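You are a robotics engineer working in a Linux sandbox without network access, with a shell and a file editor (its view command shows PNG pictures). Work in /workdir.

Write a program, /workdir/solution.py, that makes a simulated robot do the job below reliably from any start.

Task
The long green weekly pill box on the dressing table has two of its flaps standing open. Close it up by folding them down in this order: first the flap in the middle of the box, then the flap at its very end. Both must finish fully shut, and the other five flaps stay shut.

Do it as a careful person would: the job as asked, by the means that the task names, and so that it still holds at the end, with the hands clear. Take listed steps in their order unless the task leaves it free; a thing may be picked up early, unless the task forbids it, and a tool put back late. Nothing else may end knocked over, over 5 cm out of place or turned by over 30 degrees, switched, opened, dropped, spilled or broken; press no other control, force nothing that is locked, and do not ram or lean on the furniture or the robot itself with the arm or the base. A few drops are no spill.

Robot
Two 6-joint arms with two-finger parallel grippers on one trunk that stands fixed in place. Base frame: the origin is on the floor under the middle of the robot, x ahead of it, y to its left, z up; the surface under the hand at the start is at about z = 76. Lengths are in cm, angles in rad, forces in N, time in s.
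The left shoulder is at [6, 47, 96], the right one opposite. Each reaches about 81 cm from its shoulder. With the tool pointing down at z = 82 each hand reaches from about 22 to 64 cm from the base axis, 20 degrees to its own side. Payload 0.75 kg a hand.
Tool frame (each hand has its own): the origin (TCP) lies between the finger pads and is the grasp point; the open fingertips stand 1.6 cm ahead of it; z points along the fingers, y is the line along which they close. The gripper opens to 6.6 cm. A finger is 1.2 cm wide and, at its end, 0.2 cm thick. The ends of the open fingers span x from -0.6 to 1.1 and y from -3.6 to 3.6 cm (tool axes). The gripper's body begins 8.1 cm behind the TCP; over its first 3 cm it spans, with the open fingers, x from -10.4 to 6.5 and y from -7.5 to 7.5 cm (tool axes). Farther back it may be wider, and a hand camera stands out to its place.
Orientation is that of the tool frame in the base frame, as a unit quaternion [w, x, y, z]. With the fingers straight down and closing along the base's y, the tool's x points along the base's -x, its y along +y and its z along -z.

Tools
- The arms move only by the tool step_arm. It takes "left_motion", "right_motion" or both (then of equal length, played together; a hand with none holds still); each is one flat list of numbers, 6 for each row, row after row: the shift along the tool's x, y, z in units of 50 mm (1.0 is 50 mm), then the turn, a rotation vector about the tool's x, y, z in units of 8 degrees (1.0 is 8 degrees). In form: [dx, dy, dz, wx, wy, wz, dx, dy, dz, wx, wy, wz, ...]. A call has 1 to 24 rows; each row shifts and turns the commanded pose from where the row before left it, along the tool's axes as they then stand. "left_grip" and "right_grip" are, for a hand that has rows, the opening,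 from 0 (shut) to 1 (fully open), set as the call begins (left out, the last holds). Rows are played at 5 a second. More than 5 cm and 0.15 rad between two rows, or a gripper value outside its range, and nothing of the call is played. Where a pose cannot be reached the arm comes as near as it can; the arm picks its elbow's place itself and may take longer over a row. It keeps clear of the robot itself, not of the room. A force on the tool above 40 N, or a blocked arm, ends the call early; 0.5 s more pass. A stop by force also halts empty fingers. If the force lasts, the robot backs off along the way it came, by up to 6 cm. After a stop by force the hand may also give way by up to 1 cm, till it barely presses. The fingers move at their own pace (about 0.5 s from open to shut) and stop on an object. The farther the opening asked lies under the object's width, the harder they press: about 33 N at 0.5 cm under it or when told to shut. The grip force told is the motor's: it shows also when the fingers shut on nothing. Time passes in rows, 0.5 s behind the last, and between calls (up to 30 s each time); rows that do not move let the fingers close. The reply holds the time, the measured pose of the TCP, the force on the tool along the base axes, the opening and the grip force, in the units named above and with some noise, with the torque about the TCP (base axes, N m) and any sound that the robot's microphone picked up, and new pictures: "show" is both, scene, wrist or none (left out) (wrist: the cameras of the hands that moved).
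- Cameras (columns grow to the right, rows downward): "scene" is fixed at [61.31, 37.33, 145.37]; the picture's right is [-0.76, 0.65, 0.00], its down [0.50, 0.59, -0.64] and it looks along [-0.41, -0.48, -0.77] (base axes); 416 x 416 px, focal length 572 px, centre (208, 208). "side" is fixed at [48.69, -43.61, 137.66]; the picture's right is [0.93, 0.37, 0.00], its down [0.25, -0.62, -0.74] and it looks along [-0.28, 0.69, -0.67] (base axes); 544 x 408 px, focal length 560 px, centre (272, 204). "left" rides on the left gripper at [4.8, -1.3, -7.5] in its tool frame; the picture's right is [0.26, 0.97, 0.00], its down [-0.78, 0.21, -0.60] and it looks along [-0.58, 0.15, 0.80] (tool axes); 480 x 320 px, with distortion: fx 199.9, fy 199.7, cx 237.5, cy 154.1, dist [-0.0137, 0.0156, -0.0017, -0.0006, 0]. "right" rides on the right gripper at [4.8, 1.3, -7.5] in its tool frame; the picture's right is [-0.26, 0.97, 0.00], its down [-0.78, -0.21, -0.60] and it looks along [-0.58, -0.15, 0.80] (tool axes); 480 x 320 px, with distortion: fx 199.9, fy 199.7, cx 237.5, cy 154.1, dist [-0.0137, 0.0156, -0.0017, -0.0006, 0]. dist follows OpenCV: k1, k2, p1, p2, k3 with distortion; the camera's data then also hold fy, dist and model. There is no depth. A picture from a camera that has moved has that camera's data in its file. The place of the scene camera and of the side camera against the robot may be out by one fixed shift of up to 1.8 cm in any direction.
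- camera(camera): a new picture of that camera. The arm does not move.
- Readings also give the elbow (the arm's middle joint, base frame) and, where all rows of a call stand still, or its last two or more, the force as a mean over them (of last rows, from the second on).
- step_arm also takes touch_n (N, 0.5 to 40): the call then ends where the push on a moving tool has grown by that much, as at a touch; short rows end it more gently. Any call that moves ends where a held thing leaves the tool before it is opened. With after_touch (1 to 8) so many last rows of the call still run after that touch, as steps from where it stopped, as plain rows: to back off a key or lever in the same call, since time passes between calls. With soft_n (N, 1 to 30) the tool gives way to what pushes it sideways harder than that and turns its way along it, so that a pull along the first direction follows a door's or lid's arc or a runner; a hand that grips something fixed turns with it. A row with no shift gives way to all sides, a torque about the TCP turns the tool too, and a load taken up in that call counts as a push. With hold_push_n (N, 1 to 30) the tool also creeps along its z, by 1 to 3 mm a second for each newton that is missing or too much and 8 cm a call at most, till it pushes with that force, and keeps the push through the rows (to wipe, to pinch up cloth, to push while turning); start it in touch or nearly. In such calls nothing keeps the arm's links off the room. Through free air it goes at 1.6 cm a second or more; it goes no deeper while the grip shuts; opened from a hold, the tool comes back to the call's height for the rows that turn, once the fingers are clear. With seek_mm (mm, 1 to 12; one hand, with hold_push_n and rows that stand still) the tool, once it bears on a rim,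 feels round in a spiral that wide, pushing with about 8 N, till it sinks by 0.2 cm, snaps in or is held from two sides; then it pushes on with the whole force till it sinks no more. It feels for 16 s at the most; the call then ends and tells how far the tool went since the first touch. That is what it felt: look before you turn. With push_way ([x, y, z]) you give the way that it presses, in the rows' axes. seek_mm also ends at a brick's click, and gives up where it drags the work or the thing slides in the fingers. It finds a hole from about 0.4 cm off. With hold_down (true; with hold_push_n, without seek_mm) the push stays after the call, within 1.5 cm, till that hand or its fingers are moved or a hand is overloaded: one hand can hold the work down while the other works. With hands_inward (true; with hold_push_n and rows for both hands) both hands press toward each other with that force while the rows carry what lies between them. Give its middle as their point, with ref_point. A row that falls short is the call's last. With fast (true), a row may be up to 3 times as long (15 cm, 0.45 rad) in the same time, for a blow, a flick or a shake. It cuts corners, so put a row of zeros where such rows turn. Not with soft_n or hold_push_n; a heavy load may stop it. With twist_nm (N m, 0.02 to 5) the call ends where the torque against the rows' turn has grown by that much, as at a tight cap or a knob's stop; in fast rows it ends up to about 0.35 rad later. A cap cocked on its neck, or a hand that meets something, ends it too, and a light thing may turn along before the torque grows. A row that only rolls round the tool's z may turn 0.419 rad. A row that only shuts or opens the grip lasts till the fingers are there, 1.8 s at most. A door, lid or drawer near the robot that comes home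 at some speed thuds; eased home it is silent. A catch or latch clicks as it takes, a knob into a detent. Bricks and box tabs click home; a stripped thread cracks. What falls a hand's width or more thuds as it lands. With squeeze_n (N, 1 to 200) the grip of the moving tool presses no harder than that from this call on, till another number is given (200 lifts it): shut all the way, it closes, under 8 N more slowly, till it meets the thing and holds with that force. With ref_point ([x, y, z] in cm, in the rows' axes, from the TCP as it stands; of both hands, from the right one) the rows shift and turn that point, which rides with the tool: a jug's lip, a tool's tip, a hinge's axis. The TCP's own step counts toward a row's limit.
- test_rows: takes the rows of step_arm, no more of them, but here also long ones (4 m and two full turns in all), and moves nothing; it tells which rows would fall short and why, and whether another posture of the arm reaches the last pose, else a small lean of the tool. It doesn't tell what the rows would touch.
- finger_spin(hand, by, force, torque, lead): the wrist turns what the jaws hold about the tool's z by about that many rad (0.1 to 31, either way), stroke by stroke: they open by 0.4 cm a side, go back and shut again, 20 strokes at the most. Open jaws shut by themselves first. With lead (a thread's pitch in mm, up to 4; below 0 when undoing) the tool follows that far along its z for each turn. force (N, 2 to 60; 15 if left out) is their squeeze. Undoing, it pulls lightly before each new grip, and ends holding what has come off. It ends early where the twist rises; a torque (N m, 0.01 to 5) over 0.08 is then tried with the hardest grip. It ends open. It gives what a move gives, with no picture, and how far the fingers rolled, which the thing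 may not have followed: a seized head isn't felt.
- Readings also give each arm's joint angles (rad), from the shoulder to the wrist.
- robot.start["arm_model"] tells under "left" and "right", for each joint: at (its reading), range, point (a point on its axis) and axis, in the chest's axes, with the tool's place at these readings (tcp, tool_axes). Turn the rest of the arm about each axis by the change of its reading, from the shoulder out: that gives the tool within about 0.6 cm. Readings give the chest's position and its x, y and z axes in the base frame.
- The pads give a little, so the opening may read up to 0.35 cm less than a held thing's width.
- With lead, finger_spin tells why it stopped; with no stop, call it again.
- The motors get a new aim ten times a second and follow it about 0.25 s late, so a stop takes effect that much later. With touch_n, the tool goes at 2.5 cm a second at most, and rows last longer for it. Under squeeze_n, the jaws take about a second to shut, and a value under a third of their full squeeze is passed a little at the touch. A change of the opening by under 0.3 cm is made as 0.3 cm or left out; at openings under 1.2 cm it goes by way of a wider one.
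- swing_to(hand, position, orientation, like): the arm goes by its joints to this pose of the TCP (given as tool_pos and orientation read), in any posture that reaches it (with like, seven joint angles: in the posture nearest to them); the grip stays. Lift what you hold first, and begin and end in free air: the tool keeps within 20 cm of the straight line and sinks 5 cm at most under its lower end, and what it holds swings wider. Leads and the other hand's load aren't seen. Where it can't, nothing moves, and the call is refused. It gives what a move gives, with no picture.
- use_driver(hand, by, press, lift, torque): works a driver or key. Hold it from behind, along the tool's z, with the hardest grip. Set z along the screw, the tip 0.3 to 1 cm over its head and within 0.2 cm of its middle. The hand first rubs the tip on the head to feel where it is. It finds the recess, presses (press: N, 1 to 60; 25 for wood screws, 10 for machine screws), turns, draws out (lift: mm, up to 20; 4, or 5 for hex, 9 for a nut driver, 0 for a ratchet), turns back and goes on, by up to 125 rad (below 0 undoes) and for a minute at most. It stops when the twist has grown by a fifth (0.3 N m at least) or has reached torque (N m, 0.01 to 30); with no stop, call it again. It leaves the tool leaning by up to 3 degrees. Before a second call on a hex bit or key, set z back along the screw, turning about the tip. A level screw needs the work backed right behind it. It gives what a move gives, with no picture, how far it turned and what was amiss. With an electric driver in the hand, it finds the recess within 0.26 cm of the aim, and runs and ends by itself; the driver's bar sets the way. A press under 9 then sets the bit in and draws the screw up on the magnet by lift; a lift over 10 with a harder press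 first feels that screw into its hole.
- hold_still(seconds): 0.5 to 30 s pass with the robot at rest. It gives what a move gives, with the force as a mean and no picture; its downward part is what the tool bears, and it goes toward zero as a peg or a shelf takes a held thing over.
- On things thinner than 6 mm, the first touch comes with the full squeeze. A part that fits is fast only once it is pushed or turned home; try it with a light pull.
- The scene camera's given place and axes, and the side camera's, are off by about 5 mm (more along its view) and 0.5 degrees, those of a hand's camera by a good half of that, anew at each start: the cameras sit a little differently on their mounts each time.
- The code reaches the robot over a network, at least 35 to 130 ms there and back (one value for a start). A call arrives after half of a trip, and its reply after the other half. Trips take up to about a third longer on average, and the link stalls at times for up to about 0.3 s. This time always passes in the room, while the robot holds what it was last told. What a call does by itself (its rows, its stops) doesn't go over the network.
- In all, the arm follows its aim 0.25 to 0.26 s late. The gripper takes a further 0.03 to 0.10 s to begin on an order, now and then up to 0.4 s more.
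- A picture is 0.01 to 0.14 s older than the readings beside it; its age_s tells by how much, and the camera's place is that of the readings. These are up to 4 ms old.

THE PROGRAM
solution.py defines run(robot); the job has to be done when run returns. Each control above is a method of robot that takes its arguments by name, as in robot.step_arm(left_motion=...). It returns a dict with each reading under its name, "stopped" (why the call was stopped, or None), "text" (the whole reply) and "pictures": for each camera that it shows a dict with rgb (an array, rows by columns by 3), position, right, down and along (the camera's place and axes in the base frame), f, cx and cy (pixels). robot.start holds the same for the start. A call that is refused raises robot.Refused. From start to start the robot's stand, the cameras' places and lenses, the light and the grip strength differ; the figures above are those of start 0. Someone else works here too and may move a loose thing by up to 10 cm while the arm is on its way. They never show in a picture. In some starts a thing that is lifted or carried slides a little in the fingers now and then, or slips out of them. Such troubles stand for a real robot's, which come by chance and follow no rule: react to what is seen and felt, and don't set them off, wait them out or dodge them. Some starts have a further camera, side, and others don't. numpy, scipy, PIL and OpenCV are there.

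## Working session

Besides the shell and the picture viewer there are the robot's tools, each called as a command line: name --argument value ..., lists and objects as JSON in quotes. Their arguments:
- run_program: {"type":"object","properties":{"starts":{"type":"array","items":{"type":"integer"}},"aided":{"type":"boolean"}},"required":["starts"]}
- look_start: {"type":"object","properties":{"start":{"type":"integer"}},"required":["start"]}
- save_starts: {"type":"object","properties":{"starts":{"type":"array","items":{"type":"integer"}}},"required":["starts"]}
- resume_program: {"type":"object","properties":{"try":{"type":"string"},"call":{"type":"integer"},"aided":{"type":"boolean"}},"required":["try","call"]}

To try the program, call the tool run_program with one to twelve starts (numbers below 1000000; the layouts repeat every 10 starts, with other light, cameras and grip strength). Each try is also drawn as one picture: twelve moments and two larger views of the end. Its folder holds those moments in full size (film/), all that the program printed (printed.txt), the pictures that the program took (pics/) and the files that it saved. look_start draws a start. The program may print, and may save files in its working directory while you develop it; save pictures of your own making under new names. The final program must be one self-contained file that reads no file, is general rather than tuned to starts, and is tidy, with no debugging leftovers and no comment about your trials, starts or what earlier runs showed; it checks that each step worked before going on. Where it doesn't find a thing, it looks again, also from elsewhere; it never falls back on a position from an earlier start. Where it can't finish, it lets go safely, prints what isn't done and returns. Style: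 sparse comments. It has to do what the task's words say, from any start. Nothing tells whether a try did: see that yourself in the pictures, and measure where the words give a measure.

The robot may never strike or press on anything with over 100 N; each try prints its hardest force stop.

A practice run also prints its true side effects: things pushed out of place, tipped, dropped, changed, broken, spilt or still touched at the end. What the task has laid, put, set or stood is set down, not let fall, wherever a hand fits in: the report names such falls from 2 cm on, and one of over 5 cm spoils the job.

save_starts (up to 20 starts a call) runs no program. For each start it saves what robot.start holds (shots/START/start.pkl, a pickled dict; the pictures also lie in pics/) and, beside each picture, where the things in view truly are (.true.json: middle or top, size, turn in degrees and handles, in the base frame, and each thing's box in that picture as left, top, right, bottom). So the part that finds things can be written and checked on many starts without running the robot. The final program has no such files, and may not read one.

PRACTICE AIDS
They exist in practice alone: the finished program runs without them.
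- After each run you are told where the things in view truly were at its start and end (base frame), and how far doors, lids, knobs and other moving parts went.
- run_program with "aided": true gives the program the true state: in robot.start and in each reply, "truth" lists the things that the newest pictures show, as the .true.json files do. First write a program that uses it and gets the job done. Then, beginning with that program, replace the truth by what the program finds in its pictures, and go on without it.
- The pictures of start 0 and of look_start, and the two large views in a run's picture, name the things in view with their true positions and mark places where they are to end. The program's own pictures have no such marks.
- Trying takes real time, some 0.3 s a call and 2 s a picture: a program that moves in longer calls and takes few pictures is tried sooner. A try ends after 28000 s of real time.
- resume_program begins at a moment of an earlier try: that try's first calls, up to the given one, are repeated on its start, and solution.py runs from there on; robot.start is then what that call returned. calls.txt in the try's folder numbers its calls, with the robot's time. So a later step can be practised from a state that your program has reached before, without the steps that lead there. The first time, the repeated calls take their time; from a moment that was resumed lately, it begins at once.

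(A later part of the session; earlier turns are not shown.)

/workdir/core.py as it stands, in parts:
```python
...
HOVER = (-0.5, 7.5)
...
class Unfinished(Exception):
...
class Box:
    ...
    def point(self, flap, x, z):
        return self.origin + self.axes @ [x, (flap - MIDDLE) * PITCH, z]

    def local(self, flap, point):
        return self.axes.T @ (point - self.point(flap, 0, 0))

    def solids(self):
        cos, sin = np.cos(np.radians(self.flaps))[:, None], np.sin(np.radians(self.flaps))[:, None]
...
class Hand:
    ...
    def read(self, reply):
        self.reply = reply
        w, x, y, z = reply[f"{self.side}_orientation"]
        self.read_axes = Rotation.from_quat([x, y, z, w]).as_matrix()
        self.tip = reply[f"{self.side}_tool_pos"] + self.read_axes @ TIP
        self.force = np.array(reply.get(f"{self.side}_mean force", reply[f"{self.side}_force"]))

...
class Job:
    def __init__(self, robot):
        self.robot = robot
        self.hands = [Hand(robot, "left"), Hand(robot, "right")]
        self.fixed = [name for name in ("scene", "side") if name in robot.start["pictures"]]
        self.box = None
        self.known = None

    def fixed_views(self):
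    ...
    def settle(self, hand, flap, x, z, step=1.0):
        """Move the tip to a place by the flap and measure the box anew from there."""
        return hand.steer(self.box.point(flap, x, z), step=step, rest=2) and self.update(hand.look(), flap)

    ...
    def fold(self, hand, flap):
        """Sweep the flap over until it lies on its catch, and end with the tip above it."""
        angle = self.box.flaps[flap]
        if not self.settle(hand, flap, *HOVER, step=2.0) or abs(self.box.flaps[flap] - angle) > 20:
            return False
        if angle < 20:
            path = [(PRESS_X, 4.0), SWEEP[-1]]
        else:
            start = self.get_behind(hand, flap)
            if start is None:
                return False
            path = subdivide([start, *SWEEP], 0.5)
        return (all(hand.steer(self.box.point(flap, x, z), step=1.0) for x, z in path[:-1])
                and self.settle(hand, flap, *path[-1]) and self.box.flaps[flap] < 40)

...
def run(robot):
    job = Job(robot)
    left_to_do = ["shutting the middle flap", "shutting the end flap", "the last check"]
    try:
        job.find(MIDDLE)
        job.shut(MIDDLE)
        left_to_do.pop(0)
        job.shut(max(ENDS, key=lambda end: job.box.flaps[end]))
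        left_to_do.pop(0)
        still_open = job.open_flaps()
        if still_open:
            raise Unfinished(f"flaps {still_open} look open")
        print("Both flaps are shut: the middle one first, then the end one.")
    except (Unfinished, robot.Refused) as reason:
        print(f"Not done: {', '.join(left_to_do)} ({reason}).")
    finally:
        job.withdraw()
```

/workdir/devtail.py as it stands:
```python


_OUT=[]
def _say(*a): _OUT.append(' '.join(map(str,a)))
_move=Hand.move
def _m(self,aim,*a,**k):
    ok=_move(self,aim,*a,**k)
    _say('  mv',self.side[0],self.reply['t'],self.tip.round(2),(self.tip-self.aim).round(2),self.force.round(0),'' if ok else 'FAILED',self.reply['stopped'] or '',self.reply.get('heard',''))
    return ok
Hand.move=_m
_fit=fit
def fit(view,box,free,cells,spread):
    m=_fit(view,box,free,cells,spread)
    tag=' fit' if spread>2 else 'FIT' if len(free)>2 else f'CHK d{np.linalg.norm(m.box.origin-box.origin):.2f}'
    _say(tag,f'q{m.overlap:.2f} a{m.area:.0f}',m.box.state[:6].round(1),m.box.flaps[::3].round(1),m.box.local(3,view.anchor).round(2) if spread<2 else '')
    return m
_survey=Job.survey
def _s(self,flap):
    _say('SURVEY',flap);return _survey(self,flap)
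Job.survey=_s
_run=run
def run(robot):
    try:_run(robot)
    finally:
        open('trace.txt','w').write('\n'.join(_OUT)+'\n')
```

run_program --starts '[26,27]' --aided true

```text
start 26: the program ran to its end; ended at 192 s after 187 calls; force stops 0; side effects: none; picture: runs/012_start26/film.png
truly, at the start (base frame, cm): spare green wednesday lid middle [43.5, -2.0, 80.7], turned to 100.0 degrees (shut 0.0, open 115.0); spare green sunday lid middle [43.5, 6.9, 80.7], turned to 100.0 degrees (shut 0.0, open 115.0); spare green saturday lid middle [40.7, -10.9, 78.6], turned to -0.0 degrees (shut 0.0, open 115.0); spare green friday lid middle [40.7, -8.0, 78.6], turned to -0.0 degrees (shut 0.0, open 115.0); spare green thursday lid middle [40.7, -5.0, 78.6], turned to -0.0 degrees (shut 0.0, open 115.0); hair roller middle [49.0, -13.0, 79.1], turned 180.0 degrees; makeup sponge middle [49.0, 24.0, 77.4]; spare green tuesday lid middle [40.7, 1.0, 78.6], turned to -0.0 degrees (shut 0.0, open 115.0); pill organizer middle [41.0, -2.0, 77.2], turned -90.0 degrees; spare green monday lid middle [40.7, 3.9, 78.6], turned to -0.0 degrees (shut 0.0, open 115.0); hair brush middle [44.0, 45.0, 77.0], turned -100.0 degrees; flat iron jaw middle [65.9, 24.7, 81.6], turned to 12.0 degrees (shut 12.0, open 0.0); eye shadow lid middle [48.9, 10.0, 77.5], turned to -0.0 degrees (shut 0.0, open 115.0); eye shadow middle [49.0, 10.0, 76.5], turned -90.0 degrees; remover pot lid middle [58.0, -21.9, 79.4], turned to -0.0 degrees (shut 0.0, open 150.0); remover pad pot middle [58.0, -22.0, 77.5], turned 180.0 degrees
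truly, at the end (base frame, cm): spare green wednesday lid middle [41.0, -1.7, 78.6], turned to -0.0 degrees (shut 0.0, open 115.0); spare green sunday lid middle [41.1, 7.2, 78.6], turned to -0.0 degrees (shut 0.0, open 115.0); hair brush middle [44.0, 45.0, 77.0], turned -100.0 degrees; makeup sponge middle [49.0, 24.0, 77.4]; wax pot middle [50.0, -39.0, 79.5], turned 180.0 degrees; spare green saturday lid middle [40.9, -10.6, 78.6], turned to -0.0 degrees (shut 0.0, open 115.0); spare green friday lid middle [40.9, -7.6, 78.6], turned to -0.0 degrees (shut 0.0, open 115.0); hair roller middle [49.0, -13.0, 79.1], turned 180.0 degrees; spare green thursday lid middle [41.0, -4.7, 78.6], turned to -0.0 degrees (shut 0.0, open 115.0); remover pot lid middle [58.0, -21.9, 79.4], turned to -0.0 degrees (shut 0.0, open 150.0); spare green monday lid middle [41.0, 4.2, 78.6], turned to -0.0 degrees (shut 0.0, open 115.0); eye shadow lid middle [48.9, 10.0, 77.5], turned to -0.0 degrees (shut 0.0, open 115.0); eye shadow middle [49.0, 10.0, 76.5], turned -90.0 degrees; remover pad pot middle [58.0, -22.0, 77.5], turned 180.0 degrees; spare green tuesday lid middle [41.0, 1.3, 78.6], turned to -0.0 degrees (shut 0.0, open 115.0); pill organizer middle [41.3, -1.7, 77.2], turned -90.0 degrees
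truly, parts that move: spare green wednesday lid turns from 0 (shut) to 115 (open) degrees: 100 at the start, -0 to 100 on the way, -0 at the end; spare green sunday lid turns from 0 (shut) to 115 (open) degrees: 100 at the start, -0 to 100.2 on the way, -0 at the end; spare green saturday lid turns from 0 (shut) to 115 (open) degrees: -0 at the start, -0 to -0 on the way, -0 at the end; spare green friday lid turns from 0 (shut) to 115 (open) degrees: -0 at the start, -0 to -0 on the way, -0 at the end; spare green thursday lid turns from 0 (shut) to 115 (open) degrees: -0 at the start, -0 to -0 on the way, -0 at the end; spare green tuesday lid turns from 0 (shut) to 115 (open) degrees: -0 at the start, -0 to -0 on the way, -0 at the end; spare green monday lid turns from 0 (shut) to 115 (open) degrees: -0 at the start, -0 to -0 on the way, -0 at the end; flat iron jaw turns from 12 (shut) to 0 (open) degrees: 12 at the start, 12 to 12 on the way, 12 at the end
Both flaps are shut: the middle one first, then the end one.

start 27: the program ran to its end; ended at 169 s after 174 calls; force stops 0; side effects: none; picture: runs/012_start27/film.png
truly, at the start (base frame, cm): spare green wednesday lid middle [38.5, -12.0, 80.7], turned to 100.0 degrees (shut 0.0, open 115.0); spare green sunday lid middle [38.5, -3.1, 80.7], turned to 100.0 degrees (shut 0.0, open 115.0); spare green monday lid middle [35.7, -6.1, 78.6], turned to -0.0 degrees (shut 0.0, open 115.0); eye shadow lid middle [43.9, 0.0, 77.5], turned to -0.0 degrees (shut 0.0, open 115.0); spare green tuesday lid middle [35.7, -9.0, 78.6], turned to -0.0 degrees (shut 0.0, open 115.0); spare green saturday lid middle [35.7, -20.9, 78.6], turned to -0.0 degrees (shut 0.0, open 115.0);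 eye shadow middle [44.0, 0.0, 76.5], turned -90.0 degrees; spare green friday lid middle [35.7, -18.0, 78.6], turned to -0.0 degrees (shut 0.0, open 115.0); spare green thursday lid middle [35.7, -15.0, 78.6], turned to -0.0 degrees (shut 0.0, open 115.0); makeup sponge middle [44.0, 14.0, 77.4]; hair roller middle [44.0, -23.0, 79.1], turned 180.0 degrees; pill organizer middle [36.0, -12.0, 77.2], turned -90.0 degrees; remover pot lid middle [53.0, -31.9, 79.4], turned to -0.0 degrees (shut 0.0, open 150.0); remover pad pot middle [53.0, -32.0, 77.5], turned 180.0 degrees; flat iron jaw middle [60.9, 14.7, 81.6], turned to 12.0 degrees (shut 12.0, open 0.0); roller case button middle [60.0, -22.0, 80.3], slid to -0.0 (shut 0.0, open 0.3)
truly, at the end (base frame, cm): spare green wednesday lid middle [36.1, -12.0, 78.6], turned to -0.0 degrees (shut 0.0, open 115.0); spare green sunday lid middle [36.1, -3.1, 78.6], turned to -0.0 degrees (shut 0.0, open 115.0); spare green saturday lid middle [36.1, -20.9, 78.6], turned to -0.0 degrees (shut 0.0, open 115.0); hair brush middle [39.0, 35.0, 77.0], turned -100.0 degrees; spare green friday lid middle [36.1, -17.9, 78.6], turned to -0.0 degrees (shut 0.0, open 115.0); hair roller middle [44.0, -23.0, 79.1], turned 180.0 degrees; spare green thursday lid middle [36.1, -14.9, 78.6], turned to -0.0 degrees (shut 0.0, open 115.0); pill organizer middle [36.4, -12.0, 77.2], turned -90.0 degrees; spare green tuesday lid middle [36.1, -9.0, 78.6], turned to -0.0 degrees (shut 0.0, open 115.0); remover pot lid middle [53.0, -31.9, 79.4], turned to -0.0 degrees (shut 0.0, open 150.0); makeup sponge middle [44.0, 14.0, 77.4]; remover pad pot middle [53.0, -32.0, 77.5], turned 180.0 degrees; spare green monday lid middle [36.1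, -6.0, 78.6], turned to -0.0 degrees (shut 0.0, open 115.0); wax pot middle [45.0, -49.0, 79.5], turned 180.0 degrees; roller case button middle [60.0, -22.0, 80.3], slid to -0.0 (shut 0.0, open 0.3); flat iron jaw middle [60.9, 14.7, 81.6], turned to 12.0 degrees (shut 12.0, open 0.0)
truly, parts that move: spare green wednesday lid turns from 0 (shut) to 115 (open) degrees: 100 at the start, -0 to 100 on the way, -0 at the end; spare green sunday lid turns from 0 (shut) to 115 (open) degrees: 100 at the start, -0 to 100.2 on the way, -0 at the end; spare green monday lid turns from 0 (shut) to 115 (open) degrees: -0 at the start, -0 to -0 on the way, -0 at the end; eye shadow lid turns from 0 (shut) to 115 (open) degrees: -0 at the start, -0 to -0 on the way, -0 at the end; spare green tuesday lid turns from 0 (shut) to 115 (open) degrees: -0 at the start, -0 to -0 on the way, -0 at the end; spare green saturday lid turns from 0 (shut) to 115 (open) degrees: -0 at the start, -0 to -0 on the way, -0 at the end; spare green friday lid turns from 0 (shut) to 115 (open) degrees: -0 at the start, -0 to -0 on the way, -0 at the end; spare green thursday lid turns from 0 (shut) to 115 (open) degrees: -0 at the start, -0 to -0 on the way, -0 at the end
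Both flaps are shut: the middle one first, then the end one.
```

```bash
cd /workdir && for s in 26 27; do echo == $s; grep -E '^(FIT|CHK|SURVEY|WAY|SHIFTED|REFIND)|FAILED|click' runs/012_start$s/trace.txt | cut -c1-125; done
```

```text
== 26
SURVEY 3
FIT q0.94 a136 [42.7 -2.4 78.7  4.   1.2 -0.8] [  0.   99.3 100.9] [-3.49 -3.42 11.44]
SHIFTED
FIT q0.86 a154 [43.3 -1.3 78.1  3.1  6.3 -0.7] [  0.   15.7 107.9] [-1.08  1.93  9.67]
SURVEY 3
FIT q0.94 a136 [42.8 -2.4 78.7  3.9  1.4 -1.6] [ 0.  98.6 99.8] [-3.6  -3.87 10.78]
FIT q0.96 a147 [42.9 -2.6 78.6  4.1  1.1 -0.3] [  0.   99.6 101.4] [-0.53  0.5   9.58]
CHK d0.22 q0.94 a74 [42.9 -2.9 78.6  4.1  1.1 -0.3] [  0.   99.6 101.4] [2.87 0.24 3.71]
FIT q0.92 a100 [43.  -2.5 78.5  4.   1.  -1.3] [ 0.  21.1 99.2] [-3.37 -0.23  1.59]
FIT q0.92 a102 [43.1 -2.4 78.5  4.1  0.9 -1.6] [ 0.   4.5 98.9] [-3.43 -0.08  1.67]
SHIFTED weak press False
SURVEY 3
FIT q0.97 a136 [42.9 -2.3 78.6  3.9  1.5 -1.2] [  0.    4.9 100.7] [-3.74 -3.27 10.85]
FIT q0.97 a148 [43.1 -2.6 78.5  3.9  1.5 -0.7] [  0.    4.5 100.5] [-0.47  0.27  9.2 ]
FIT q0.92 a109 [43.1 -2.4 78.5  3.9  1.1 -1.2] [ 0.   5.  99.2] [-3.19 -0.02  1.87]
  mv r 76.5 [40.09 -2.37 78.55] [1.52 1.62 3.58] [11. 14. 20.]   click
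SURVEY 3
FIT q0.97 a138 [43.  -2.2 78.6  3.8  1.7 -1.9] [  0.   -0.8 100. ] [-3.56 -3.32 10.78]
SURVEY 6
FIT q0.96 a133 [42.8 -2.2 78.6  0.  -2.3  2.1] [ 0.  -0.8 97.9] [-3.52 10.11 13.29]
SHIFTED
FIT q0.86 a68 [41.9 -3.8 80.6 -3.7  6.8  0.7] [  0.   -0.8 -34.7] [0.14 7.45 5.42]
SURVEY 6
FIT q0.96 a145 [42.5 -2.1 78.5 -0.1 -2.   3.4] [  0.   -0.8 100. ] [-3.09 10.23 13.16]
FIT q0.95 a111 [42.6 -2.1 78.5 -0.2 -2.1  3.3] [ 0.  -0.8 99. ] [-1.01  9.01  7.32]
CHK d0.19 q0.91 a34 [42.8 -2.1 78.5 -0.2 -2.1  3.3] [ 0.  -0.8 99. ] [2.62 8.89 3.56]
FIT q0.96 a106 [42.8 -2.2 78.3 -0.8 -1.5  1.3] [ 0.  -0.8 20.6] [-3.58  8.98  1.72]
  mv l 136.4 [39.73  6.4  78.46] [ 0.37 -0.58  1.55] [ 2. -6. 14.]   click
SHIFTED click hidden
SURVEY 6
FIT q0.97 a147 [43.2 -2.1 78.6 -0.1 -2.1  0.6] [ 0.  -0.8  1.6] [-3.25 10.03 11.32]
FIT q0.97 a97 [43.  -2.2 78.6  0.1 -2.9  1.2] [ 0.  -0.8  3.7] [-0.47  9.27  9.13]
FIT q0.96 a111 [42.9 -2.1 78.4 -0.9 -1.7  0.7] [ 0.  -0.8 -0.1] [-3.3  8.8  1.5]
FIT q0.97 a109 [43.1 -2.1 78.5 -0.8 -2.2  1.1] [ 0.  -0.8  0.7] [-3.48  8.82  1.75]
SURVEY 6
FIT q0.97 a147 [43.1 -2.  78.5 -0.4 -1.9  1.7] [ 0.  -0.8  2. ] [-3.05  9.91 11.53]
SURVEY 3
FIT q0.98 a133 [43.2 -2.1 78.5  3.4  1.9 -1.4] [ 0.  -0.8  2. ] [-4.21 -3.12 12.47]
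== 27
SURVEY 3
FIT q0.96 a146 [ 37.7 -12.5  78.4   0.9   2.3   0.3] [  0.   99.5 101.8] [-2.03  0.65 13.66]
SHIFTED
FIT q0.89 a139 [ 37.9 -12.3  78.2   0.9   2.9  -0.5] [  0.  -36.1 101.3] [-1.02  2.62  7.24]
SURVEY 3
FIT q0.95 a136 [ 37.8 -12.6  78.4   1.    1.9   0.3] [  0.  101.2 101.8] [-2.85  1.96 11.86]
FIT q0.96 a137 [ 37.7 -12.5  78.3   1.    2.3   0.1] [  0.   99.5 100.8] [-0.61  0.07  9.29]
CHK d0.04 q0.93 a59 [ 37.7 -12.5  78.3   1.    2.3   0.1] [  0.   99.5 100.8] [3.2  0.35 3.89]
FIT q0.93 a98 [ 37.8 -12.5  78.3   1.6   1.7  -0.9] [ 0.  17.2 98.5] [-3.4   0.02  1.6 ]
FIT q0.94 a102 [ 37.9 -12.4  78.3   1.5   1.9  -0.8] [ 0.   4.1 99. ] [-3.37 -0.05  1.79]
SHIFTED weak press False
SURVEY 3
FIT q0.97 a137 [ 37.7 -12.6  78.4   1.1   1.9   0.2] [  0.    4.7 101.6] [-3.09 -1.15 11.52]
FIT q0.97 a137 [ 37.8 -12.5  78.3   1.    2.3   0.2] [  0.    0.9 100.4] [-0.45 -0.06  9.15]
FIT q0.93 a98 [ 37.9 -12.4  78.3   1.5   1.8  -1. ] [ 0.   4.2 98.7] [-3.37  0.08  1.43]
  mv r 64.5 [ 34.72 -12.14  78.58] [0.71 0.63 1.55] [ 1.  1. 17.]   click
SURVEY 3
FIT q0.97 a137 [ 38.1 -12.4  78.4   1.    1.9  -0.3] [  0.   -1.2 100.8] [-3.43 -1.38 11.53]
SURVEY 6
FIT q0.96 a146 [ 38.3 -12.4  78.6   0.8   1.3  -0.3] [ 0.  -1.2 97.2] [-3.18  7.71 13.02]
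SHIFTED
FIT q0.88 a150 [ 37.8 -15.4  79.4   2.3  -6.6   4. ] [ 0.  -1.2 12.7] [0.32 9.23 7.02]
SURVEY 6
FIT q0.96 a146 [ 38.3 -12.5  78.6   0.8   1.2  -0.4] [ 0.  -1.2 97.2] [-3.08  7.53 12.97]
FIT q0.96 a160 [ 37.9 -12.3  78.5   0.9   1.6   2.4] [  0.   -1.2 103. ] [-0.22  8.86  7.61]
CHK d0.15 q0.94 a96 [ 38.1 -12.3  78.5   0.9   1.6   2.4] [  0.   -1.2 103. ] [2.97 8.88 3.66]
FIT q0.95 a76 [ 38.3 -12.2  78.6   1.4   1.1  -0.1] [ 0.  -1.2 18.1] [-3.6   8.82  1.46]
  mv r 118.1 [34.89 -3.03 78.56] [0.5  0.86 1.64] [ 4.  9. 15.]   click
SHIFTED click hidden
SURVEY 6
FIT q0.97 a144 [ 38.4 -12.6  78.5   0.9   1.5  -0.4] [ 0.  -1.2  0.3] [-3.16  8.11 11.51]
FIT q0.97 a170 [ 38.2 -12.5  78.4   0.9   1.9   0.7] [ 0.  -1.2 -0.1] [-0.4   8.76  9.38]
FIT q0.96 a81 [ 38.3 -12.4  78.4   1.3   1.5  -0.7] [ 0.  -1.2 -1. ] [-3.38  8.93  1.37]
FIT q0.96 a84 [ 38.4 -12.4  78.5   1.3   1.4  -0.3] [ 0.  -1.2 -0.9] [-3.45  8.94  1.49]
SURVEY 6
FIT q0.97 a145 [ 38.4 -12.6  78.5   1.    1.5  -0.2] [ 0.  -1.2  0.6] [-3.03  8.01 11.45]
SURVEY 3
FIT q0.98 a139 [ 38.1 -12.5  78.4   1.1   2.3   0.3] [ 0.  -0.7  0.6] [-2.59 -1.19 12.03]
```

```bash
cd /workdir && python - <<'E'
s=open('core.py').read()
def rep(a,b):
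    global s
    assert s.count(a)==1,(a,s.count(a))
    s=s.replace(a,b)
rep('''        angle = self.box.flaps[flap]
        if not self.settle(hand, flap, *HOVER, step=2.0) or abs(self.box.flaps[flap] - angle) > 20:
            return False
        if angle < 20:
''','''        before = self.box
        if not self.settle(hand, flap, *HOVER, step=2.0) or abs(self.box.flaps - before.flaps).max() > 20:
            self.box = self.known = before
            return False
        if before.flaps[flap] < 20:
''')
rep('''    def local(self, flap, point):
        return self.axes.T @ (point - self.point(flap, 0, 0))

''','')
rep('''        self.box = None
        self.known = None
''','''        self.box = None
        self.known = None  # the box as last measured from close by
''')
rep('''            raise Unfinished(f"flaps {still_open} look open")''','''            raise Unfinished(f"{len(still_open)} of the flaps still look open")''')
open('core.py','w').write(s)
import ast,re,collections
t=ast.parse(s)
names=[n.name for n in ast.walk(t) if isinstance(n,(ast.FunctionDef,ast.ClassDef))]+[x.id for n in t.body if isinstance(n,ast.Assign) for x in ast.walk(n.targets[0]) if isinstance(x,ast.Name)]
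print('unused:',[n for n in names if len(re.findall(r'\b'+n+r'\b',s))<2])
E
sed -i 's/m.box.local(3,view.anchor).round(2)/(m.box.axes.T@(view.anchor-m.box.origin)).round(2)/' devtail.py
cp core.py solution.py && python -c "import solution" && wc -l solution.py && grep -nE 'open\(|pickle|truth|#' solution.py; md5sum solution.py
```

```text
unused: ['run']
513 solution.py
15:PLACE, POSE = [0, 1], [0, 1, 2, 3, 4, 5]  # parts of a Box's state
17:TIP = np.array([0.7, 0.0, 1.6])  # leading corner of the shut fingertips, in tool axes
18:SIGHT = np.array([-0.41, 0.0, 0.91])  # the hand camera's line of sight past that corner
21:# Fingertip path as (behind the hinge, above the hinge), in cm.
374:        self.known = None  # the box as last measured from close by
439:        # Coming up from below takes up the joints' slack, so that the tip does not sag in the sweep.
470:        # Taking the command back to the tip itself unloads the arm without dragging the box.
b95ee5ca07f7e363a92b380f0372dd87  solution.py
```

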